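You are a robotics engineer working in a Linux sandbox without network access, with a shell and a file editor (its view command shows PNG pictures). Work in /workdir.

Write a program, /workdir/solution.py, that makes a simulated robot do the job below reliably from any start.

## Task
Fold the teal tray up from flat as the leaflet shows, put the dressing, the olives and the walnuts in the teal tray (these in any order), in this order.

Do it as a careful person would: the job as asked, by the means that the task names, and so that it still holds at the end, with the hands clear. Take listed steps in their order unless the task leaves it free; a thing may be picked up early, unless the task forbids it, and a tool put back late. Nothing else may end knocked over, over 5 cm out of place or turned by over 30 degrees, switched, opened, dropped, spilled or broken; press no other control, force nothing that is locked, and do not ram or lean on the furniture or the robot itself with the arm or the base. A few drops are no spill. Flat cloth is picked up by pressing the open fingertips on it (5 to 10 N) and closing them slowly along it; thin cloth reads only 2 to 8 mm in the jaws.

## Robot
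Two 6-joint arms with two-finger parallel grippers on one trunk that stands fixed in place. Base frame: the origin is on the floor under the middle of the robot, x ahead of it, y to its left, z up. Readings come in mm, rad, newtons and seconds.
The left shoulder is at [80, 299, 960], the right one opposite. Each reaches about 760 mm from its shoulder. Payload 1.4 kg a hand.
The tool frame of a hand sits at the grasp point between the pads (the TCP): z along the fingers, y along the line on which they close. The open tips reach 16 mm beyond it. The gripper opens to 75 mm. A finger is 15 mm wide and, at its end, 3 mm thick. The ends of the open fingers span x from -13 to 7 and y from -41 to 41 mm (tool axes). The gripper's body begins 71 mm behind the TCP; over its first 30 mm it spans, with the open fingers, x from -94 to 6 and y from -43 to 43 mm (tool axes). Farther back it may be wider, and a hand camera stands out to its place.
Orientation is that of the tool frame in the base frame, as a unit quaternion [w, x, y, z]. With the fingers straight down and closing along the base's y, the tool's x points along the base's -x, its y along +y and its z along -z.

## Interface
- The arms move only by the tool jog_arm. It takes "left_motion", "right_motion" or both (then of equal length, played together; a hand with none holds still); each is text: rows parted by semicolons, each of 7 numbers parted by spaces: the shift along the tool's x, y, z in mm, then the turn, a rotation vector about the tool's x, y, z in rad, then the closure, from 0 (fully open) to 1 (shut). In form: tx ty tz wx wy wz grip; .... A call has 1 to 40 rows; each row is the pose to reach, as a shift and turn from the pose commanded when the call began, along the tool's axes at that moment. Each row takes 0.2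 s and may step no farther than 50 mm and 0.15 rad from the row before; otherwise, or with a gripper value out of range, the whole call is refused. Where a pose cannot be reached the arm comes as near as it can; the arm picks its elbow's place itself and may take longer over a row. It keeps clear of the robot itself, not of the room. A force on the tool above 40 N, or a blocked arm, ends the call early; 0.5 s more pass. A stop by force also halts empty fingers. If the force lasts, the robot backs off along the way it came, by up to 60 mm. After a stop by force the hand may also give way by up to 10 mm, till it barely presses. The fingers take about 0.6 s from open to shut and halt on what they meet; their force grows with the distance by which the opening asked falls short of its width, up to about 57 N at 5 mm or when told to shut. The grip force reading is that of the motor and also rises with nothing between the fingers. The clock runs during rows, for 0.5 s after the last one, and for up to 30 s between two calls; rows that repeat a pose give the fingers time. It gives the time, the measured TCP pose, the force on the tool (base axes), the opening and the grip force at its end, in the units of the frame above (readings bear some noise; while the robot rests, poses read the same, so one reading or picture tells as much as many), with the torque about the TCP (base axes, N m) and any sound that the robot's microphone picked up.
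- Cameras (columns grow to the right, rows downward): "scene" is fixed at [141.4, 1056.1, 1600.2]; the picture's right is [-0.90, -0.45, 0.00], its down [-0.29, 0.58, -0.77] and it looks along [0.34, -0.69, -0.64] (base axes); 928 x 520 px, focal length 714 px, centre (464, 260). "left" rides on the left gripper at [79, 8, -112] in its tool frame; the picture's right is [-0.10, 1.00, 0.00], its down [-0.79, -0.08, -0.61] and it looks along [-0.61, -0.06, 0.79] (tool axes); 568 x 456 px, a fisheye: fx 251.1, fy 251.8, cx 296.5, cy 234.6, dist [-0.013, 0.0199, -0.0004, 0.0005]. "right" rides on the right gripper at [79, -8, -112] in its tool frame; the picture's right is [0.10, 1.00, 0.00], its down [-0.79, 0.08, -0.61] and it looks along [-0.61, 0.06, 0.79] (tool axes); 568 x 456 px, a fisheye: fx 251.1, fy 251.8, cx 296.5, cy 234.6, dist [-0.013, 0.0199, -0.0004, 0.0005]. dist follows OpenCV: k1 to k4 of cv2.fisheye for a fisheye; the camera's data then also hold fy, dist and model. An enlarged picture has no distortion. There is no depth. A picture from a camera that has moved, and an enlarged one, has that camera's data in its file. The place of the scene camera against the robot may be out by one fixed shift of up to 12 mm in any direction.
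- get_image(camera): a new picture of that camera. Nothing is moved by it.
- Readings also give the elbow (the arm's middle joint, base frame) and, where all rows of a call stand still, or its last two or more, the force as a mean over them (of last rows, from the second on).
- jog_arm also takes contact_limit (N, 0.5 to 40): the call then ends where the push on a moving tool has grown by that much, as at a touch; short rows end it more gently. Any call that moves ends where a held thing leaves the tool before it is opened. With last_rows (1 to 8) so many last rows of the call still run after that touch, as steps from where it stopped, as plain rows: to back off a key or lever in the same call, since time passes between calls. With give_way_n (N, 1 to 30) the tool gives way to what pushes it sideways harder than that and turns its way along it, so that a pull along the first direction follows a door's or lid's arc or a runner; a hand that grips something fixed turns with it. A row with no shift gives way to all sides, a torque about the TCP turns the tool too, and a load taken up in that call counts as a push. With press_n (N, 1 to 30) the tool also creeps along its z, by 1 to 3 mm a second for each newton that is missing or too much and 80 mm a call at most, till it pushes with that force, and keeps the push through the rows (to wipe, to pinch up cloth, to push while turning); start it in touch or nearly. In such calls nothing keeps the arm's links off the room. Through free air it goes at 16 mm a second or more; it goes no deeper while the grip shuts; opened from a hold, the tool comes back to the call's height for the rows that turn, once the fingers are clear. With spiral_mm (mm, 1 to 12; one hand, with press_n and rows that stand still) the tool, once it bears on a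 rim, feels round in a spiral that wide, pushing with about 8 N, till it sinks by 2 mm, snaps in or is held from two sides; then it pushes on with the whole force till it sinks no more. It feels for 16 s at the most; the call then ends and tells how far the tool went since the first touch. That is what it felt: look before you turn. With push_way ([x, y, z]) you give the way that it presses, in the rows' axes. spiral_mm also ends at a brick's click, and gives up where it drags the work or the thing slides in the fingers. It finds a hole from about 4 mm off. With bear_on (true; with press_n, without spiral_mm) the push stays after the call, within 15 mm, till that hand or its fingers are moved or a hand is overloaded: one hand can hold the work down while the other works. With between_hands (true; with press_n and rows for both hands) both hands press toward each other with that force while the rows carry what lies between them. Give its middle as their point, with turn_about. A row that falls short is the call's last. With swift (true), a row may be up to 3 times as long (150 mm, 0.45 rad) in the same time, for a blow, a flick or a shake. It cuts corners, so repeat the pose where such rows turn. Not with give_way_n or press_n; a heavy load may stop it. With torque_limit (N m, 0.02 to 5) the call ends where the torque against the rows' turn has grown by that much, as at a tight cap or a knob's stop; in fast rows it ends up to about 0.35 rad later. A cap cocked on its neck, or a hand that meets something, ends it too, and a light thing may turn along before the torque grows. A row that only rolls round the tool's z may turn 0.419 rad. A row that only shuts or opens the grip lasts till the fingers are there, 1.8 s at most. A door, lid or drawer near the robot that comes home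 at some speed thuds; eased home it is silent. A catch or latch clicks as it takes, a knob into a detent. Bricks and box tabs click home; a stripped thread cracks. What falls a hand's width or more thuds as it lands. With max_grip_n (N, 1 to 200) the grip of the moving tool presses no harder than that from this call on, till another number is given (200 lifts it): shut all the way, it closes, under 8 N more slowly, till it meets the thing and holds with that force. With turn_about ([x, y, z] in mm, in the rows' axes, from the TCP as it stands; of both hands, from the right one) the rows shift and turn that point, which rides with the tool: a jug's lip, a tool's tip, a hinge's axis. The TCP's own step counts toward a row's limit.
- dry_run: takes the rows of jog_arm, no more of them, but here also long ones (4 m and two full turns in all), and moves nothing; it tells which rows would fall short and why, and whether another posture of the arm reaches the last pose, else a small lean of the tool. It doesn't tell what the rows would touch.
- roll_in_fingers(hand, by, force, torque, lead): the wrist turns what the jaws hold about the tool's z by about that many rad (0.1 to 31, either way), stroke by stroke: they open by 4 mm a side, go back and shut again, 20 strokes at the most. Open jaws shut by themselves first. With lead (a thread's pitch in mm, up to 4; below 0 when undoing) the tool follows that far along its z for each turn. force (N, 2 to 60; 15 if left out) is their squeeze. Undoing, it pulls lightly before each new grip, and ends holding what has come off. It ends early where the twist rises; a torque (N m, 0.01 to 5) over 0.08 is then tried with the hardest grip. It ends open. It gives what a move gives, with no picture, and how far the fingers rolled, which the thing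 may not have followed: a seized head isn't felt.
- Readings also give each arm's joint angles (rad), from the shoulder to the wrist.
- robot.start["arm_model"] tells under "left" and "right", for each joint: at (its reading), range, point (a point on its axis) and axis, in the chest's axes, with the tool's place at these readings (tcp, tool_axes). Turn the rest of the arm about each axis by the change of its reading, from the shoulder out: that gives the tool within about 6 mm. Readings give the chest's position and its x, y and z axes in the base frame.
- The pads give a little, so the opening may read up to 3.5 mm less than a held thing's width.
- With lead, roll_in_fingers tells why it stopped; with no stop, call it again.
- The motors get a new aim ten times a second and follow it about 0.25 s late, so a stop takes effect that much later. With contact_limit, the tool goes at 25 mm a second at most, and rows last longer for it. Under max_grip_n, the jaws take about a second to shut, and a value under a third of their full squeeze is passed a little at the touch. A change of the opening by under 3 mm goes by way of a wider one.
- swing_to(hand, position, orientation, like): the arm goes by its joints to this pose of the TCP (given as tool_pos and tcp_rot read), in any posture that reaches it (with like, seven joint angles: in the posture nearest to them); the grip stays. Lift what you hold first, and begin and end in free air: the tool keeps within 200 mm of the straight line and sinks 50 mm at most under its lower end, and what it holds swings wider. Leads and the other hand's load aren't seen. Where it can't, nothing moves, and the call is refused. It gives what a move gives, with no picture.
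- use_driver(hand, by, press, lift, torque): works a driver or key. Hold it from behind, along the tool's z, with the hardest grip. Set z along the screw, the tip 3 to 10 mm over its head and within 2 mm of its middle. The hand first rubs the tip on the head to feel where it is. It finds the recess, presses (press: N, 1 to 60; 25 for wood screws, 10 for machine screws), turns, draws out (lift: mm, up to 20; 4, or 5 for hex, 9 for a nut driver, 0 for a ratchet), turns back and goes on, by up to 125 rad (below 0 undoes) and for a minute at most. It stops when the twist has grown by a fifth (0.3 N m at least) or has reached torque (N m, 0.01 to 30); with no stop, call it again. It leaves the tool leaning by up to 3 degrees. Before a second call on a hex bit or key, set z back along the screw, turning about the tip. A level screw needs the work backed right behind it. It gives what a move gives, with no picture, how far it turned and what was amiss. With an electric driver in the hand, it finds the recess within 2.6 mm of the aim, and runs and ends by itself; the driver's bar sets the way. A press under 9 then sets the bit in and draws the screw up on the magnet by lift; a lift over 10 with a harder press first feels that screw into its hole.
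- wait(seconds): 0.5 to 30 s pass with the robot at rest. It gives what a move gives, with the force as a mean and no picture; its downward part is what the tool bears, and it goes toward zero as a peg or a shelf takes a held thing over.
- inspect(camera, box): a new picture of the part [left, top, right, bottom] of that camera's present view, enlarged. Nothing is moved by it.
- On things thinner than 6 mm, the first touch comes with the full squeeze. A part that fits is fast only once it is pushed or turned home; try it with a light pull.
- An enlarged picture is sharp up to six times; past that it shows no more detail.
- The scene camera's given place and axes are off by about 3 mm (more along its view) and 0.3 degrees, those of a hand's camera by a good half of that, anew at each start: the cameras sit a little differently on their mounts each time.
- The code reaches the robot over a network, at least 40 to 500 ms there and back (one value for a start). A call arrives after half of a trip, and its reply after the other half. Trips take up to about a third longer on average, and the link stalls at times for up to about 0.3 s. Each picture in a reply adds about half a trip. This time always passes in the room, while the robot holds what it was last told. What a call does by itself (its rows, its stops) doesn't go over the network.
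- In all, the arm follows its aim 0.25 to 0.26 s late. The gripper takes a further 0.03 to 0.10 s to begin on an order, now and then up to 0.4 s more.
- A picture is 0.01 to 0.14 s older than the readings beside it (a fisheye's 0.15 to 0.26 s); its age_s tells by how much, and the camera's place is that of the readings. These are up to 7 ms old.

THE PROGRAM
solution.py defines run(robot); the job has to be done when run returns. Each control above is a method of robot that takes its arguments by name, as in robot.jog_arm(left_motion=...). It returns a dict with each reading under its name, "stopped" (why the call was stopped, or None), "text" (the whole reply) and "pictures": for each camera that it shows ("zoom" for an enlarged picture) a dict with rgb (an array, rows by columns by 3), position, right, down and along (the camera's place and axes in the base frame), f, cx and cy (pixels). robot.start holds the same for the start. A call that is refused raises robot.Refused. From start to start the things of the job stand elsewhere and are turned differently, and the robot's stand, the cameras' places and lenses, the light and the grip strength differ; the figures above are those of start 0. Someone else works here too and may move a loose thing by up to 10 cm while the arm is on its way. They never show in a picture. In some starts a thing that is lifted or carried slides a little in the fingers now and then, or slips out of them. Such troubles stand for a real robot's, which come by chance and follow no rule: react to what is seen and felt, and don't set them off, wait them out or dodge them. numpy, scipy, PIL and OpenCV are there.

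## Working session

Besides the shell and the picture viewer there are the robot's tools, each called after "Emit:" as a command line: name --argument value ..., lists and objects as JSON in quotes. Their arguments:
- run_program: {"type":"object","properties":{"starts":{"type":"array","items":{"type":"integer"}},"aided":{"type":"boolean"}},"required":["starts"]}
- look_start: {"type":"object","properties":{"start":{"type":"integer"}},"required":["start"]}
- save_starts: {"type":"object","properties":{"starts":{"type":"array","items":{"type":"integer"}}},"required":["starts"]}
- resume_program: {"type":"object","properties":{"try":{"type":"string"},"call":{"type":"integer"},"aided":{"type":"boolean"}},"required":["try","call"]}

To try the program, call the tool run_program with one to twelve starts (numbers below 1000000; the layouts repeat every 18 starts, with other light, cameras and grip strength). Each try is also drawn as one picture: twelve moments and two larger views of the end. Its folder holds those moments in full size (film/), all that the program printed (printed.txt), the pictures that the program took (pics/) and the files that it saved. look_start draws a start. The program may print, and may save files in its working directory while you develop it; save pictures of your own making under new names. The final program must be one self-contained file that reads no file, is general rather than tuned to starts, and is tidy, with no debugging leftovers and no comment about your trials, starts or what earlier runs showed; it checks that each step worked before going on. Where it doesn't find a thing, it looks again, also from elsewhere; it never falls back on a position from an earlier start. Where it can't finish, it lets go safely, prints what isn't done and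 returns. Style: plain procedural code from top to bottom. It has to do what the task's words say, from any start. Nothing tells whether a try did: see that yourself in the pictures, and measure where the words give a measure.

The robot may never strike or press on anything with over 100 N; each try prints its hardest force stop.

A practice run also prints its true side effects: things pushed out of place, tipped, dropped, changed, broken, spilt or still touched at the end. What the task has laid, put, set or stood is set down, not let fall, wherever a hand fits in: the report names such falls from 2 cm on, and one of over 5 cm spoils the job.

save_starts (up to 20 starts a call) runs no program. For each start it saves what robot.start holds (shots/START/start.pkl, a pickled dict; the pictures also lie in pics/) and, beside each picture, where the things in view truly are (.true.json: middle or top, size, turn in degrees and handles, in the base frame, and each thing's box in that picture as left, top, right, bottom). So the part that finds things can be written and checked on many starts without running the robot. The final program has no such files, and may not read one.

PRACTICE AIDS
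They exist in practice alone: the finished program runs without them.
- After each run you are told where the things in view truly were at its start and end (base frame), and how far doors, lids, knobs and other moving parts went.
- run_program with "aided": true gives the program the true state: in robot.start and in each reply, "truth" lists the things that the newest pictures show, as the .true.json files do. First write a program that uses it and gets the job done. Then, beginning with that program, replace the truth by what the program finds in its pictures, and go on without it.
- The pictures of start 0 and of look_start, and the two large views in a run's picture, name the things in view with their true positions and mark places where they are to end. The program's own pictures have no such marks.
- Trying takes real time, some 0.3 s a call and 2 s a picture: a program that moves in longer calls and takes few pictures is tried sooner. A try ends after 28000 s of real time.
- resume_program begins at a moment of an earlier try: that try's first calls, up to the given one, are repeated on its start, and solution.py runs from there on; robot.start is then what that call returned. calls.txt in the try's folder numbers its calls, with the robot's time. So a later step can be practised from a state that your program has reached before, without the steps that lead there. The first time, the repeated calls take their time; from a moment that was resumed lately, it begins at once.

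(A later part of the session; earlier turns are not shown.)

Emit:
run_program --starts '[7,9,4,8,10,11,12,13,16]' --aided true

```text
start 7: the program ran to its end; ended at 918 s after 439 calls; force stops 0; side effects: none; picture: runs/080_start7/film.png
truly, at the start (base frame, mm): teal tray middle [329.0, 133.0, 741.0], turned 44.0 degrees; dressing middle [361.0, -265.0, 796.0], turned 50.0 degrees; teal tray inside top [326.0, 136.0, 742.0], turned 44.0 degrees; olives middle [440.0, -248.0, 790.0], turned 58.0 degrees; walnuts middle [518.0, -231.0, 783.0], turned 66.0 degrees; teal tray back wall middle [283.0, 182.0, 741.0], turned to -0.0 degrees (shut 90.0, open 0.0); teal tray right outer wall middle [421.0, 221.0, 741.0], turned to 0.0 degrees (shut 90.0, open 0.0); teal tray right back ear middle [372.0, 265.0, 741.0], turned to 0.0 degrees (shut 90.0, open 0.0); teal tray front wall middle [376.0, 85.0, 741.0], turned to -0.0 degrees (shut 90.0, open 0.0); teal tray right wall top middle [438.0, 238.0, 741.0], turned to -0.0 degrees (shut 90.0, open 0.0); teal tray right front ear middle [463.0, 171.0, 741.0], turned to 0.0 degrees (shut 90.0, open 0.0); teal tray right inner wall middle [454.0, 253.0, 741.0], turned to -0.0 degrees (shut 90.0, open 0.0); teal tray left outer wall middle [238.0, 46.0, 741.0], turned to 0.0 degrees (shut 90.0, open 0.0); teal tray left back ear middle [196.0, 96.0, 741.0], turned to 0.0 degrees (shut 90.0, open 0.0); teal tray left front ear middle [286.0, 1.0, 741.0], turned to 0.0 degrees (shut 90.0, open 0.0); teal tray left wall top middle [221.0, 29.0, 741.0], turned to -0.0 degrees (shut 90.0, open 0.0)
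truly, at the end (base frame, mm): teal tray middle [372.0, 131.0, 741.0], turned 80.0 degrees; dressing middle [377.0, 182.0, 786.0], turned 117.0 degrees; teal tray inside top [368.0, 132.0, 742.0], turned 80.0 degrees; olives middle [368.0, 122.0, 780.0], turned 123.0 degrees; walnuts middle [362.0, 65.0, 773.0], turned 130.0 degrees; teal tray right wall top middle [391.0, 234.0, 783.0], turned to 88.6 degrees (shut 90.0, open 0.0); prep board middle [440.0, -248.0, 746.0], turned 103.0 degrees; teal tray right outer wall middle [391.0, 236.0, 762.0], turned to 89.3 degrees (shut 90.0, open 0.0); teal tray left wall top middle [354.0, 29.0, 783.0], turned to 89.6 degrees (shut 90.0, open 0.0); teal tray right inner wall middle [390.0, 231.0, 763.0], turned to 90.4 degrees (shut 90.0, open 0.0); teal tray left outer wall middle [354.0, 27.0, 762.0], turned to 89.3 degrees (shut 90.0, open 0.0); teal tray left inner wall middle [355.0, 32.0, 763.0], turned to 89.4 degrees (shut 90.0, open 0.0); teal tray left front ear middle [381.0, 25.0, 761.0], turned to 89.3 degrees (shut 90.0, open 0.0); teal tray back wall middle [327.0, 140.0, 762.0], turned to 89.5 degrees (shut 90.0, open 0.0); teal tray front wall middle [418.0, 123.0, 762.0], turned to 88.5 degrees (shut 90.0, open 0.0); tray leaflet middle [617.0, 223.0, 873.0], turned -93.0 degrees
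truly, parts that move: teal tray back wall turns from 90 (shut) to 0 (open) degrees: -0 at the start, -0 to 149.7 on the way, 89.5 at the end; teal tray right outer wall turns from 90 (shut) to 0 (open) degrees: 0 at the start, -0.1 to 90.7 on the way, 89.3 at the end; teal tray right back ear turns from 90 (shut) to 0 (open) degrees: 0 at the start, -27.8 to 172 on the way, 89.3 at the end; teal tray front wall turns from 90 (shut) to 0 (open) degrees: -0 at the start, -0 to 144 on the way, 88.5 at the end; teal tray right wall top turns from 90 (shut) to 0 (open) degrees: -0 at the start, -0 to 103.3 on the way, 88.6 at the end; teal tray right front ear turns from 90 (shut) to 0 (open) degrees: 0 at the start, -13.9 to 156.5 on the way, 89.3 at the end; teal tray right inner wall turns from 90 (shut) to 0 (open) degrees: -0 at the start, -0 to 105.3 on the way, 90.4 at the end; teal tray left outer wall turns from 90 (shut) to 0 (open) degrees: 0 at the start, 0 to 90.7 on the way, 89.3 at the end

start 9: the program ran to its end; ended at 975 s after 498 calls; force stops 5, the hardest at 40 N; side effects: none; picture: runs/080_start9/film.png
truly, at the start (base frame, mm): teal tray middle [440.0, 118.0, 741.0], turned 82.0 degrees; dressing middle [433.0, -237.0, 796.0], turned 107.0 degrees; teal tray inside top [436.0, 118.0, 742.0], turned 82.0 degrees; olives middle [462.0, -163.0, 790.0], turned 115.0 degrees; walnuts middle [491.0, -88.0, 783.0], turned 123.0 degrees; teal tray back wall middle [373.0, 127.0, 741.0], turned to -0.0 degrees (shut 90.0, open 0.0); teal tray left back ear middle [359.0, 5.0, 741.0], turned to 0.0 degrees (shut 90.0, open 0.0); teal tray left outer wall middle [423.0, -8.0, 741.0], turned to -0.0 degrees (shut 90.0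, open 0.0); teal tray right back ear middle [392.0, 248.0, 741.0], turned to -0.0 degrees (shut 90.0, open 0.0); teal tray left wall top middle [419.0, -31.0, 741.0], turned to 0.0 degrees (shut 90.0, open 0.0); teal tray left inner wall middle [416.0, -54.0, 741.0], turned to 0.0 degrees (shut 90.0, open 0.0); teal tray front wall middle [506.0, 109.0, 741.0], turned to -0.0 degrees (shut 90.0, open 0.0); teal tray right outer wall middle [457.0, 244.0, 741.0], turned to 0.0 degrees (shut 90.0, open 0.0); teal tray left front ear middle [488.0, -12.0, 741.0], turned to 0.0 degrees (shut 90.0, open 0.0); teal tray right wall top middle [460.0, 267.0, 741.0], turned to -0.0 degrees (shut 90.0, open 0.0); teal tray right inner wall middle [463.0, 289.0, 741.0], turned to -0.0 degrees (shut 90.0, open 0.0)
truly, at the end (base frame, mm): teal tray middle [380.0, 191.0, 741.0], turned 74.0 degrees; dressing middle [399.0, 241.0, 786.0], turned 158.0 degrees; teal tray inside top [376.0, 192.0, 742.0], turned 74.0 degrees; olives middle [379.0, 181.0, 780.0], turned 157.0 degrees; walnuts middle [363.0, 129.0, 773.0], turned 159.0 degrees; teal tray right wall top middle [408.0, 291.0, 783.0], turned to 89.1 degrees (shut 90.0, open 0.0); teal tray right outer wall middle [408.0, 293.0, 762.0], turned to 89.3 degrees (shut 90.0, open 0.0); teal tray right inner wall middle [407.0, 288.0, 763.0], turned to 89.9 degrees (shut 90.0, open 0.0); prep board middle [462.0, -163.0, 746.0], turned 159.0 degrees; teal tray back wall middle [336.0, 203.0, 762.0], turned to 90.3 degrees (shut 90.0, open 0.0); teal tray left wall top middle [352.0, 91.0, 783.0], turned to 87.9 degrees (shut 90.0, open 0.0); teal tray front wall middle [424.0, 178.0, 762.0], turned to 90.3 degrees (shut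 90.0, open 0.0); teal tray left outer wall middle [351.0, 88.0, 762.0], turned to 89.3 degrees (shut 90.0, open 0.0); teal tray left front ear middle [378.0, 84.0, 760.0], turned to 89.4 degrees (shut 90.0, open 0.0); teal tray left inner wall middle [353.0, 93.0, 763.0], turned to 91.1 degrees (shut 90.0, open 0.0)
truly, parts that move: teal tray back wall turns from 90 (shut) to 0 (open) degrees: -0 at the start, -0 to 148.3 on the way, 90.3 at the end; teal tray left back ear turns from 90 (shut) to 0 (open) degrees: 0 at the start, -26.9 to 156.9 on the way, 89.4 at the end; teal tray left outer wall turns from 90 (shut) to 0 (open) degrees: -0 at the start, -0 to 90.7 on the way, 89.3 at the end; teal tray right back ear turns from 90 (shut) to 0 (open) degrees: -0 at the start, -26.9 to 169.6 on the way, 89.4 at the end; teal tray left wall top turns from 90 (shut) to 0 (open) degrees: 0 at the start, 0 to 103 on the way, 87.9 at the end; teal tray left inner wall turns from 90 (shut) to 0 (open) degrees: 0 at the start, 0 to 106.5 on the way, 91.1 at the end; teal tray front wall turns from 90 (shut) to 0 (open) degrees: -0 at the start, -0 to 142.5 on the way, 90.3 at the end; teal tray right outer wall turns from 90 (shut) to 0 (open) degrees: 0 at the start, 0 to 90.6 on the way, 89.3 at the end

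start 4: the program ran to its end; ended at 982 s after 438 calls; force stops 1, the hardest at 43 N; side effects: none; picture: runs/080_start4/film.png
truly, at the start (base frame, mm): teal tray middle [437.0, 168.0, 741.0], turned 117.0 degrees; dressing middle [339.0, -148.0, 796.0], turned 33.0 degrees; teal tray inside top [434.0, 166.0, 742.0], turned 117.0 degrees; olives middle [419.0, -155.0, 790.0], turned 41.0 degrees; walnuts middle [499.0, -162.0, 783.0], turned 49.0 degrees; teal tray back wall middle [377.0, 138.0, 741.0], turned to -0.0 degrees (shut 90.0, open 0.0); teal tray right back ear middle [324.0, 248.0, 741.0], turned to 0.0 degrees (shut 90.0, open 0.0); teal tray right outer wall middle [381.0, 281.0, 741.0], turned to 0.0 degrees (shut 90.0, open 0.0); teal tray right wall top middle [370.0, 302.0, 741.0], turned to -0.0 degrees (shut 90.0, open 0.0); teal tray right inner wall middle [360.0, 323.0, 741.0], turned to -0.0 degrees (shut 90.0, open 0.0); teal tray front wall middle [497.0, 198.0, 741.0], turned to -0.0 degrees (shut 90.0, open 0.0); teal tray right front ear middle [441.0, 307.0, 741.0], turned to 0.0 degrees (shut 90.0, open 0.0); teal tray left back ear middle [434.0, 29.0, 741.0], turned to 0.0 degrees (shut 90.0, open 0.0); teal tray left outer wall middle [494.0, 54.0, 741.0], turned to 0.0 degrees (shut 90.0, open 0.0); teal tray left wall top middle [505.0, 33.0, 741.0], turned to -0.0 degrees (shut 90.0, open 0.0); teal tray left front ear middle [551.0, 87.0, 741.0], turned to 0.0 degrees (shut 90.0, open 0.0)
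truly, at the end (base frame, mm): teal tray middle [380.0, 144.0, 741.0], turned 82.0 degrees; dressing middle [387.0, 194.0, 786.0], turned 76.0 degrees; teal tray inside top [377.0, 144.0, 742.0], turned 82.0 degrees; olives middle [378.0, 135.0, 780.0], turned 91.0 degrees; walnuts middle [369.0, 77.0, 773.0], turned 103.0 degrees; prep board middle [419.0, -155.0, 746.0], turned 85.0 degrees; teal tray right wall top middle [394.0, 246.0, 783.0], turned to 94.7 degrees (shut 90.0, open 0.0); teal tray right outer wall middle [395.0, 249.0, 762.0], turned to 89.3 degrees (shut 90.0, open 0.0); teal tray right inner wall middle [394.0, 244.0, 762.0], turned to 84.3 degrees (shut 90.0, open 0.0); teal tray left wall top middle [367.0, 41.0, 783.0], turned to 93.0 degrees (shut 90.0, open 0.0); teal tray left outer wall middle [366.0, 39.0, 762.0], turned to 89.3 degrees (shut 90.0, open 0.0); teal tray left inner wall middle [367.0, 44.0, 762.0], turned to 86.0 degrees (shut 90.0, open 0.0); teal tray left front ear middle [393.0, 37.0, 760.0], turned to 89.4 degrees (shut 90.0, open 0.0); teal tray back wall middle [335.0, 150.0, 762.0], turned to 90.3 degrees (shut 90.0, open 0.0); teal tray front wall middle [426.0, 137.0, 762.0], turned to 89.3 degrees (shut 90.0, open 0.0); tray leaflet middle [672.0, 261.0, 873.0], turned -88.0 degrees
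truly, parts that move: teal tray back wall turns from 90 (shut) to 0 (open) degrees: -0 at the start, -0.1 to 150 on the way, 90.3 at the end; teal tray right back ear turns from 90 (shut) to 0 (open) degrees: 0 at the start, -29.3 to 172 on the way, 89.4 at the end; teal tray right outer wall turns from 90 (shut) to 0 (open) degrees: 0 at the start, -0.1 to 90.6 on the way, 89.3 at the end; teal tray right wall top turns from 90 (shut) to 0 (open) degrees: -0 at the start, -0 to 103.5 on the way, 94.7 at the end; teal tray right inner wall turns from 90 (shut) to 0 (open) degrees: -0 at the start, -0 to 106.6 on the way, 84.3 at the end; teal tray front wall turns from 90 (shut) to 0 (open) degrees: -0 at the start, -0 to 144.2 on the way, 89.3 at the end; teal tray right front ear turns from 90 (shut) to 0 (open) degrees: 0 at the start, -14.8 to 149.5 on the way, 89.3 at the end; teal tray left back ear turns from 90 (shut) to 0 (open) degrees: 0 at the start, -29.3 to 149.3 on the way, 89.4 at the end

start 8: the program ran to its end; ended at 800 s after 435 calls; force stops 0; side effects: none; picture: runs/080_start8/film.png
truly, at the start (base frame, mm): teal tray middle [460.0, 258.0, 741.0], turned -109.0 degrees; dressing middle [440.0, -151.0, 796.0], turned 12.0 degrees; teal tray inside top [463.0, 257.0, 742.0], turned -109.0 degrees; olives middle [512.0, -186.0, 790.0], turned 20.0 degrees; walnuts middle [584.0, -220.0, 783.0], turned 28.0 degrees; teal tray right front ear middle [358.0, 164.0, 741.0], turned to 0.0 degrees (shut 90.0, open 0.0); teal tray front wall middle [396.0, 280.0, 741.0], turned to -0.0 degrees (shut 90.0, open 0.0); teal tray right outer wall middle [418.0, 138.0, 741.0], turned to 0.0 degrees (shut 90.0, open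 0.0); teal tray right wall top middle [410.0, 116.0, 741.0], turned to -0.0 degrees (shut 90.0, open 0.0); teal tray right inner wall middle [403.0, 95.0, 741.0], turned to -0.0 degrees (shut 90.0, open 0.0); teal tray right back ear middle [481.0, 121.0, 741.0], turned to 0.0 degrees (shut 90.0, open 0.0); teal tray back wall middle [523.0, 236.0, 741.0], turned to -0.0 degrees (shut 90.0, open 0.0); teal tray left front ear middle [438.0, 396.0, 741.0], turned to 0.0 degrees (shut 90.0, open 0.0); teal tray left outer wall middle [501.0, 378.0, 741.0], turned to 0.0 degrees (shut 90.0, open 0.0); teal tray left wall top middle [509.0, 400.0, 741.0], turned to -0.0 degrees (shut 90.0, open 0.0); teal tray left back ear middle [561.0, 353.0, 741.0], turned to 0.0 degrees (shut 90.0, open 0.0)
truly, at the end (base frame, mm): teal tray middle [382.0, 144.0, 741.0], turned -102.0 degrees; dressing middle [398.0, 188.0, 786.0], turned 56.0 degrees; teal tray inside top [386.0, 143.0, 742.0], turned -102.0 degrees; olives middle [383.0, 132.0, 780.0], turned 73.0 degrees; walnuts middle [367.0, 75.0, 773.0], turned 86.0 degrees; teal tray left wall top middle [404.0, 245.0, 783.0], turned to 88.3 degrees (shut 90.0, open 0.0); teal tray left outer wall middle [404.0, 247.0, 762.0], turned to 89.3 degrees (shut 90.0, open 0.0); teal tray left inner wall middle [403.0, 242.0, 763.0], turned to 90.7 degrees (shut 90.0, open 0.0); teal tray right wall top middle [360.0, 42.0, 783.0], turned to 92.2 degrees (shut 90.0, open 0.0); teal tray right outer wall middle [359.0, 40.0, 762.0], turned to 89.3 degrees (shut 90.0, open 0.0); teal tray right inner wall middle [360.0, 45.0, 762.0], turned to 86.8 degrees (shut 90.0, open 0.0); prep board middle [512.0, -186.0, 746.0], turned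 64.0 degrees; teal tray front wall middle [337.0, 153.0, 762.0], turned to 91.5 degrees (shut 90.0, open 0.0); teal tray back wall middle [427.0, 134.0, 762.0], turned to 90.4 degrees (shut 90.0, open 0.0)
truly, parts that move: teal tray right front ear turns from 90 (shut) to 0 (open) degrees: 0 at the start, -26.1 to 162.3 on the way, 89.4 at the end; teal tray front wall turns from 90 (shut) to 0 (open) degrees: -0 at the start, -0 to 148 on the way, 91.5 at the end; teal tray right outer wall turns from 90 (shut) to 0 (open) degrees: 0 at the start, -0.1 to 90.7 on the way, 89.3 at the end; teal tray right wall top turns from 90 (shut) to 0 (open) degrees: -0 at the start, -0 to 103.6 on the way, 92.2 at the end; teal tray right inner wall turns from 90 (shut) to 0 (open) degrees: -0 at the start, -0 to 107.9 on the way, 86.8 at the end; teal tray right back ear turns from 90 (shut) to 0 (open) degrees: 0 at the start, -23.7 to 171.5 on the way, 89.4 at the end; teal tray back wall turns from 90 (shut) to 0 (open) degrees: -0 at the start, -0 to 147.3 on the way, 90.4 at the end; teal tray left front ear turns from 90 (shut) to 0 (open) degrees: 0 at the start, -26.1 to 172 on the way, 89.5 at the end

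start 10: the program ran to its end; ended at 920 s after 494 calls; force stops 0; side effects: none; picture: runs/080_start10/film.png
truly, at the start (base frame, mm): teal tray middle [375.0, 18.0, 741.0], turned 94.0 degrees; dressing middle [318.0, -372.0, 796.0], turned 51.0 degrees; teal tray inside top [371.0, 18.0, 742.0], turned 94.0 degrees; olives middle [396.0, -354.0, 790.0], turned 59.0 degrees; walnuts middle [474.0, -336.0, 783.0], turned 67.0 degrees; teal tray back wall middle [308.0, 14.0, 741.0], turned to -0.0 degrees (shut 90.0, open 0.0); teal tray left back ear middle [318.0, -108.0, 741.0], turned to 0.0 degrees (shut 90.0, open 0.0); teal tray right back ear middle [302.0, 136.0, 741.0], turned to 0.0 degrees (shut 90.0, open 0.0); teal tray left outer wall middle [383.0, -108.0, 741.0], turned to 0.0 degrees (shut 90.0, open 0.0); teal tray front wall middle [442.0, 23.0, 741.0], turned to -0.0 degrees (shut 90.0, open 0.0); teal tray right outer wall middle [367.0, 145.0, 741.0], turned to 0.0 degrees (shut 90.0, open 0.0); teal tray left wall top middle [385.0, -132.0, 741.0], turned to -0.0 degrees (shut 90.0, open 0.0); teal tray right wall top middle [365.0, 168.0, 741.0], turned to -0.0 degrees (shut 90.0, open 0.0); teal tray left inner wall middle [386.0, -154.0, 741.0], turned to -0.0 degrees (shut 90.0, open 0.0); teal tray left front ear middle [448.0, -100.0, 741.0], turned to 0.0 degrees (shut 90.0, open 0.0); teal tray right inner wall middle [364.0, 191.0, 741.0], turned to -0.0 degrees (shut 90.0, open 0.0)
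truly, at the end (base frame, mm): teal tray middle [360.0, 135.0, 741.0], turned 76.0 degrees; dressing middle [318.0, -372.0, 796.0], turned 51.0 degrees; teal tray inside top [356.0, 136.0, 742.0], turned 76.0 degrees; olives middle [396.0, -354.0, 790.0], turned 59.0 degrees; walnuts middle [474.0, -336.0, 783.0], turned 67.0 degrees; teal tray right wall top middle [386.0, 235.0, 783.0], turned to 94.4 degrees (shut 90.0, open 0.0); teal tray right outer wall middle [386.0, 238.0, 762.0], turned to 89.3 degrees (shut 90.0, open 0.0); teal tray right inner wall middle [385.0, 233.0, 762.0], turned to 84.6 degrees (shut 90.0, open 0.0); teal tray right front ear middle [412.0, 229.0, 760.0], turned to 89.4 degrees (shut 90.0, open 0.0); prep board middle [396.0, -354.0, 746.0], turned 103.0 degrees; teal tray back wall middle [316.0, 146.0, 762.0], turned to 90.6 degrees (shut 90.0, open 0.0); teal tray front wall middle [405.0, 124.0, 762.0], turned to 90.2 degrees (shut 90.0, open 0.0); tray leaflet middle [583.0, 168.0, 873.0], turned -84.0 degrees; teal tray left wall top middle [335.0, 34.0, 783.0], turned to 93.5 degrees (shut 90.0, open 0.0)
truly, parts that move: teal tray back wall turns from 90 (shut) to 0 (open) degrees: -0 at the start, -0.1 to 149.8 on the way, 90.6 at the end; teal tray left back ear turns from 90 (shut) to 0 (open) degrees: 0 at the start, -28.2 to 172 on the way, 89.4 at the end; teal tray right back ear turns from 90 (shut) to 0 (open) degrees: 0 at the start, -28.2 to 172 on the way, 89.4 at the end; teal tray left outer wall turns from 90 (shut) to 0 (open) degrees: 0 at the start, 0 to 90.8 on the way, 89.3 at the end; teal tray front wall turns from 90 (shut) to 0 (open) degrees: -0 at the start, -0 to 143.7 on the way, 90.2 at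 the end; teal tray right outer wall turns from 90 (shut) to 0 (open) degrees: 0 at the start, 0 to 90.7 on the way, 89.3 at the end; teal tray left wall top turns from 90 (shut) to 0 (open) degrees: -0 at the start, -0 to 102.2 on the way, 93.5 at the end; teal tray right wall top turns from 90 (shut) to 0 (open) degrees: -0 at the start, -0 to 101.6 on the way, 94.4 at the end
Not done: putting in the dressing, putting in the olives, putting in the walnuts (not every jar was found and seen to stand in the tray)

start 11: the program ran to its end; ended at 920 s after 430 calls; force stops 0; side effects: none; picture: runs/080_start11/film.png
truly, at the start (base frame, mm): teal tray middle [461.0, 333.0, 741.0], turned -101.0 degrees; dressing middle [530.0, -128.0, 796.0], turned -132.0 degrees; teal tray inside top [465.0, 332.0, 742.0], turned -101.0 degrees; olives middle [451.0, -142.0, 790.0], turned -124.0 degrees; walnuts middle [372.0, -155.0, 783.0], turned -116.0 degrees; teal tray right front ear middle [373.0, 226.0, 741.0], turned to 0.0 degrees (shut 90.0, open 0.0); teal tray front wall middle [395.0, 346.0, 741.0], turned to -0.0 degrees (shut 90.0, open 0.0); teal tray right outer wall middle [436.0, 209.0, 741.0], turned to 0.0 degrees (shut 90.0, open 0.0); teal tray right wall top middle [432.0, 186.0, 741.0], turned to -0.0 degrees (shut 90.0, open 0.0); teal tray right inner wall middle [427.0, 164.0, 741.0], turned to -0.0 degrees (shut 90.0, open 0.0); teal tray right back ear middle [501.0, 200.0, 741.0], turned to 0.0 degrees (shut 90.0, open 0.0); teal tray left front ear middle [421.0, 466.0, 741.0], turned to 0.0 degrees (shut 90.0, open 0.0); prep board middle [451.0, -142.0, 746.0], turned -80.0 degrees; teal tray back wall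 middle [527.0, 320.0, 741.0], turned to -0.0 degrees (shut 90.0, open 0.0); teal tray left outer wall middle [486.0, 458.0, 741.0], turned to 0.0 degrees (shut 90.0, open 0.0); teal tray left wall top middle [491.0, 481.0, 741.0], turned to -0.0 degrees (shut 90.0, open 0.0)
truly, at the end (base frame, mm): teal tray middle [360.0, 141.0, 741.0], turned -106.0 degrees; dressing middle [339.0, 71.0, 786.0], turned -87.0 degrees; teal tray inside top [364.0, 140.0, 742.0], turned -106.0 degrees; olives middle [356.0, 127.0, 780.0], turned -80.0 degrees; walnuts middle [371.0, 193.0, 773.0], turned -75.0 degrees; teal tray left wall top middle [388.0, 241.0, 783.0], turned to 94.1 degrees (shut 90.0, open 0.0); teal tray left outer wall middle [388.0, 244.0, 762.0], turned to 89.3 degrees (shut 90.0, open 0.0); teal tray left inner wall middle [387.0, 239.0, 762.0], turned to 84.9 degrees (shut 90.0, open 0.0); prep board middle [451.0, -142.0, 746.0], turned -80.0 degrees; teal tray right wall top middle [332.0, 41.0, 783.0], turned to 89.8 degrees (shut 90.0, open 0.0); teal tray right outer wall middle [331.0, 39.0, 762.0], turned to 89.3 degrees (shut 90.0, open 0.0); teal tray right inner wall middle [333.0, 44.0, 763.0], turned to 89.2 degrees (shut 90.0, open 0.0); teal tray right front ear middle [306.0, 49.0, 760.0], turned to 89.3 degrees (shut 90.0, open 0.0); teal tray front wall middle [316.0, 154.0, 762.0], turned to 89.9 degrees (shut 90.0, open 0.0); teal tray back wall middle [404.0, 129.0, 762.0], turned to 90.6 degrees (shut 90.0, open 0.0)
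truly, parts that move: teal tray right front ear turns from 90 (shut) to 0 (open) degrees: 0 at the start, -30.5 to 162.2 on the way, 89.3 at the end; teal tray front wall turns from 90 (shut) to 0 (open) degrees: -0 at the start, -0.1 to 150.2 on the way, 89.9 at the end; teal tray right outer wall turns from 90 (shut) to 0 (open) degrees: 0 at the start, -0.1 to 90.7 on the way, 89.3 at the end; teal tray right wall top turns from 90 (shut) to 0 (open) degrees: -0 at the start, -0 to 101.8 on the way, 89.8 at the end; teal tray right inner wall turns from 90 (shut) to 0 (open) degrees: -0 at the start, -0 to 105.9 on the way, 89.2 at the end; teal tray right back ear turns from 90 (shut) to 0 (open) degrees: 0 at the start, -29.4 to 172 on the way, 89.4 at the end; teal tray left front ear turns from 90 (shut) to 0 (open) degrees: 0 at the start, -30.5 to 162.6 on the way, 89.4 at the end; teal tray back wall turns from 90 (shut) to 0 (open) degrees: -0 at the start, -0 to 150.1 on the way, 90.6 at the end

start 12: the program ran to its end; ended at 986 s after 478 calls; force stops 0; side effects: none; picture: runs/080_start12/film.png
truly, at the start (base frame, mm): teal tray middle [459.0, 199.0, 741.0], turned 102.0 degrees; dressing middle [464.0, -181.0, 796.0], turned -150.0 degrees; teal tray inside top [455.0, 198.0, 742.0], turned 102.0 degrees; olives middle [385.0, -170.0, 790.0], turned -142.0 degrees; walnuts middle [306.0, -159.0, 783.0], turned -134.0 degrees; teal tray back wall middle [393.0, 185.0, 741.0], turned to -0.0 degrees (shut 90.0, open 0.0); teal tray right back ear middle [370.0, 305.0, 741.0], turned to 0.0 degrees (shut 90.0, open 0.0); teal tray right outer wall middle [433.0, 323.0, 741.0], turned to 0.0 degrees (shut 90.0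, open 0.0); teal tray left back ear middle [420.0, 65.0, 741.0], turned to 0.0 degrees (shut 90.0, open 0.0); teal tray right wall top middle [428.0, 346.0, 741.0], turned to -0.0 degrees (shut 90.0, open 0.0); teal tray front wall middle [525.0, 212.0, 741.0], turned to -0.0 degrees (shut 90.0, open 0.0); teal tray right inner wall middle [423.0, 368.0, 741.0], turned to -0.0 degrees (shut 90.0, open 0.0); teal tray left outer wall middle [485.0, 74.0, 741.0], turned to 0.0 degrees (shut 90.0, open 0.0); teal tray right front ear middle [498.0, 332.0, 741.0], turned to 0.0 degrees (shut 90.0, open 0.0); teal tray left wall top middle [490.0, 52.0, 741.0], turned to -0.0 degrees (shut 90.0, open 0.0); teal tray left inner wall middle [494.0, 29.0, 741.0], turned to -0.0 degrees (shut 90.0, open 0.0)
truly, at the end (base frame, mm): teal tray middle [364.0, 148.0, 741.0], turned 75.0 degrees; dressing middle [343.0, 82.0, 786.0], turned -100.0 degrees; teal tray inside top [360.0, 149.0, 742.0], turned 75.0 degrees; olives middle [361.0, 138.0, 780.0], turned -101.0 degrees; walnuts middle [373.0, 200.0, 773.0], turned -119.0 degrees; prep board middle [385.0, -170.0, 746.0], turned -98.0 degrees; teal tray right wall top middle [390.0, 248.0, 783.0], turned to 93.3 degrees (shut 90.0, open 0.0); teal tray right outer wall middle [390.0, 250.0, 762.0], turned to 89.4 degrees (shut 90.0, open 0.0); teal tray right inner wall middle [389.0, 245.0, 762.0], turned to 85.7 degrees (shut 90.0, open 0.0); teal tray left wall top middle [338.0, 47.0, 783.0], turned to 91.2 degrees (shut 90.0, open 0.0); teal tray left outer wall middle [337.0, 45.0, 762.0], turned to 89.3 degrees (shut 90.0, open 0.0); teal tray left inner wall middle [338.0, 50.0, 762.0], turned to 87.8 degrees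 (shut 90.0, open 0.0); teal tray back wall middle [319.0, 159.0, 762.0], turned to 90.6 degrees (shut 90.0, open 0.0); teal tray front wall middle [408.0, 136.0, 762.0], turned to 90.7 degrees (shut 90.0, open 0.0)
truly, parts that move: teal tray back wall turns from 90 (shut) to 0 (open) degrees: -0 at the start, -0.1 to 151.1 on the way, 90.6 at the end; teal tray right back ear turns from 90 (shut) to 0 (open) degrees: 0 at the start, -34.9 to 169 on the way, 89.7 at the end; teal tray right outer wall turns from 90 (shut) to 0 (open) degrees: 0 at the start, -0.1 to 90.8 on the way, 89.4 at the end; teal tray left back ear turns from 90 (shut) to 0 (open) degrees: 0 at the start, -34.9 to 166.2 on the way, 89.4 at the end; teal tray right wall top turns from 90 (shut) to 0 (open) degrees: -0 at the start, -0 to 103.2 on the way, 93.3 at the end; teal tray front wall turns from 90 (shut) to 0 (open) degrees: -0 at the start, -0 to 148.1 on the way, 90.7 at the end; teal tray right inner wall turns from 90 (shut) to 0 (open) degrees: -0 at the start, -0 to 104.2 on the way, 85.7 at the end; teal tray left outer wall turns from 90 (shut) to 0 (open) degrees: 0 at the start, -0.1 to 90.7 on the way, 89.3 at the end

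start 13: the program ran to its end; ended at 896 s after 441 calls; force stops 0; side effects: none; picture: runs/080_start13/film.png
truly, at the start (base frame, mm): teal tray middle [405.0, 236.0, 741.0], turned -121.0 degrees; dressing middle [511.0, -84.0, 796.0], turned -60.0 degrees; teal tray inside top [408.0, 234.0, 742.0], turned -121.0 degrees; olives middle [499.0, -163.0, 790.0], turned -52.0 degrees; walnuts middle [487.0, -242.0, 783.0], turned -44.0 degrees; teal tray right front ear middle [285.0, 165.0, 741.0], turned to 0.0 degrees (shut 90.0, open 0.0); teal tray right outer wall middle [339.0, 127.0, 741.0], turned to 0.0 degrees (shut 90.0, open 0.0); teal tray right wall top middle [327.0, 108.0, 741.0], turned to -0.0 degrees (shut 90.0, open 0.0); teal tray right inner wall middle [315.0, 88.0, 741.0], turned to -0.0 degrees (shut 90.0, open 0.0); teal tray front wall middle [348.0, 271.0, 741.0], turned to -0.0 degrees (shut 90.0, open 0.0); teal tray right back ear middle [397.0, 97.0, 741.0], turned to 0.0 degrees (shut 90.0, open 0.0); teal tray back wall middle [462.0, 201.0, 741.0], turned to -0.0 degrees (shut 90.0, open 0.0); teal tray left front ear middle [413.0, 374.0, 741.0], turned to 0.0 degrees (shut 90.0, open 0.0); teal tray left outer wall middle [471.0, 344.0, 741.0], turned to 0.0 degrees (shut 90.0, open 0.0); teal tray left back ear middle [525.0, 306.0, 741.0], turned to 0.0 degrees (shut 90.0, open 0.0); teal tray left wall top middle [484.0, 364.0, 741.0], turned to -0.0 degrees (shut 90.0, open 0.0)
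truly, at the end (base frame, mm): teal tray middle [359.0, 144.0, 741.0], turned -104.0 degrees; dressing middle [345.0, 78.0, 786.0], turned -22.0 degrees; teal tray inside top [363.0, 143.0, 742.0], turned -104.0 degrees; olives middle [358.0, 134.0, 780.0], turned -7.0 degrees; walnuts middle [376.0, 193.0, 773.0], turned 13.0 degrees; teal tray left wall top middle [384.0, 244.0, 783.0], turned to 87.7 degrees (shut 90.0, open 0.0); teal tray left outer wall middle [385.0, 247.0, 762.0], turned to 89.3 degrees (shut 90.0, open 0.0); teal tray left inner wall middle [384.0, 242.0, 763.0], turned to 91.3 degrees (shut 90.0, open 0.0); teal tray right wall top middle [334.0, 43.0, 783.0], turned to 89.0 degrees (shut 90.0, open 0.0); teal tray right outer wall middle [333.0, 41.0, 762.0], turned to 89.3 degrees (shut 90.0, open 0.0); prep board middle [499.0, -163.0, 746.0], turned -8.0 degrees; teal tray right inner wall middle [335.0, 46.0, 763.0], turned to 90.0 degrees (shut 90.0, open 0.0); teal tray right front ear middle [308.0, 50.0, 760.0], turned to 89.3 degrees (shut 90.0, open 0.0); teal tray front wall middle [314.0, 155.0, 762.0], turned to 89.4 degrees (shut 90.0, open 0.0); teal tray back wall middle [404.0, 133.0, 762.0], turned to 90.6 degrees (shut 90.0, open 0.0)
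truly, parts that move: teal tray right front ear turns from 90 (shut) to 0 (open) degrees: 0 at the start, -28.2 to 157.6 on the way, 89.3 at the end; teal tray right outer wall turns from 90 (shut) to 0 (open) degrees: 0 at the start, -0.1 to 90.6 on the way, 89.3 at the end; teal tray right wall top turns from 90 (shut) to 0 (open) degrees: -0 at the start, -0 to 101.4 on the way, 89 at the end; teal tray right inner wall turns from 90 (shut) to 0 (open) degrees: -0 at the start, -0 to 100.9 on the way, 90 at the end; teal tray front wall turns from 90 (shut) to 0 (open) degrees: -0 at the start, -0 to 149.8 on the way, 89.4 at the end; teal tray right back ear turns from 90 (shut) to 0 (open) degrees: 0 at the start, -11.1 to 171.4 on the way, 89.4 at the end; teal tray back wall turns from 90 (shut) to 0 (open) degrees: -0 at the start, -0 to 142.8 on the way, 90.6 at the end; teal tray left front ear turns from 90 (shut) to 0 (open) degrees: 0 at the start, -28.2 to 159.2 on the way, 89.3 at the end

start 16: the program ran to its end; ended at 844 s after 427 calls; force stops 0; side effects: none; picture: runs/080_start16/film.png
truly, at the start (base frame, mm): teal tray middle [500.0, 98.0, 741.0], turned -107.0 degrees; dressing middle [398.0, -209.0, 796.0], turned -30.0 degrees; teal tray inside top [504.0, 96.0, 742.0], turned -107.0 degrees; olives middle [429.0, -283.0, 790.0], turned -22.0 degrees; walnuts middle [459.0, -357.0, 783.0], turned -14.0 degrees; teal tray right front ear middle [401.0, 0.0, 741.0], turned to 0.0 degrees (shut 90.0, open 0.0); teal tray front wall middle [436.0, 118.0, 741.0], turned to -0.0 degrees (shut 90.0, open 0.0); prep board middle [429.0, -283.0, 746.0], turned 22.0 degrees; teal tray right inner wall middle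 [448.0, -67.0, 741.0], turned to -0.0 degrees (shut 90.0, open 0.0); teal tray right wall top middle [455.0, -46.0, 741.0], turned to -0.0 degrees (shut 90.0, open 0.0); teal tray right outer wall middle [462.0, -23.0, 741.0], turned to 0.0 degrees (shut 90.0, open 0.0); teal tray right back ear middle [525.0, -39.0, 741.0], turned to 0.0 degrees (shut 90.0, open 0.0); teal tray left front ear middle [474.0, 234.0, 741.0], turned to 0.0 degrees (shut 90.0, open 0.0); teal tray back wall middle [564.0, 78.0, 741.0], turned to -0.0 degrees (shut 90.0, open 0.0); teal tray left outer wall middle [538.0, 219.0, 741.0], turned to 0.0 degrees (shut 90.0, open 0.0); teal tray left wall top middle [545.0, 241.0, 741.0], turned to -0.0 degrees (shut 90.0, open 0.0)
truly, at the end (base frame, mm): teal tray middle [361.0, 149.0, 741.0], turned -105.0 degrees; dressing middle [376.0, 200.0, 786.0], turned 18.0 degrees; teal tray inside top [365.0, 148.0, 742.0], turned -105.0 degrees; olives middle [359.0, 142.0, 780.0], turned 38.0 degrees; walnuts middle [341.0, 84.0, 773.0], turned 57.0 degrees; teal tray left wall top middle [388.0, 249.0, 783.0], turned to 88.4 degrees (shut 90.0, open 0.0); teal tray left outer wall middle [389.0, 251.0, 762.0], turned to 89.3 degrees (shut 90.0, open 0.0); teal tray left inner wall middle [388.0, 246.0, 763.0], turned to 90.6 degrees (shut 90.0, open 0.0); prep board middle [429.0, -284.0, 746.0], turned 22.0 degrees; teal tray right wall top middle [334.0, 48.0, 783.0], turned to 88.6 degrees (shut 90.0, open 0.0); teal tray right outer wall middle [333.0, 46.0, 762.0], turned to 89.3 degrees (shut 90.0, open 0.0); teal tray right inner wall middle [334.0, 51.0, 763.0], turned to 90.4 degrees (shut 90.0, open 0.0); teal tray right front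 ear middle [308.0, 56.0, 760.0], turned to 89.4 degrees (shut 90.0, open 0.0); teal tray front wall middle [317.0, 161.0, 762.0], turned to 90.0 degrees (shut 90.0, open 0.0); teal tray back wall middle [405.0, 137.0, 762.0], turned to 91.1 degrees (shut 90.0, open 0.0)
truly, parts that move: teal tray right front ear turns from 90 (shut) to 0 (open) degrees: 0 at the start, -31 to 169.3 on the way, 89.4 at the end; teal tray front wall turns from 90 (shut) to 0 (open) degrees: -0 at the start, -0.1 to 150.3 on the way, 90 at the end; teal tray right inner wall turns from 90 (shut) to 0 (open) degrees: -0 at the start, -0 to 107.6 on the way, 90.4 at the end; teal tray right wall top turns from 90 (shut) to 0 (open) degrees: -0 at the start, -0 to 103.5 on the way, 88.6 at the end; teal tray right outer wall turns from 90 (shut) to 0 (open) degrees: 0 at the start, 0 to 90.7 on the way, 89.3 at the end; teal tray right back ear turns from 90 (shut) to 0 (open) degrees: 0 at the start, -27.7 to 162.9 on the way, 89.4 at the end; teal tray left front ear turns from 90 (shut) to 0 (open) degrees: 0 at the start, -31 to 163.8 on the way, 89.3 at the end; teal tray back wall turns from 90 (shut) to 0 (open) degrees: -0 at the start, -0 to 149.3 on the way, 91.1 at the end
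```

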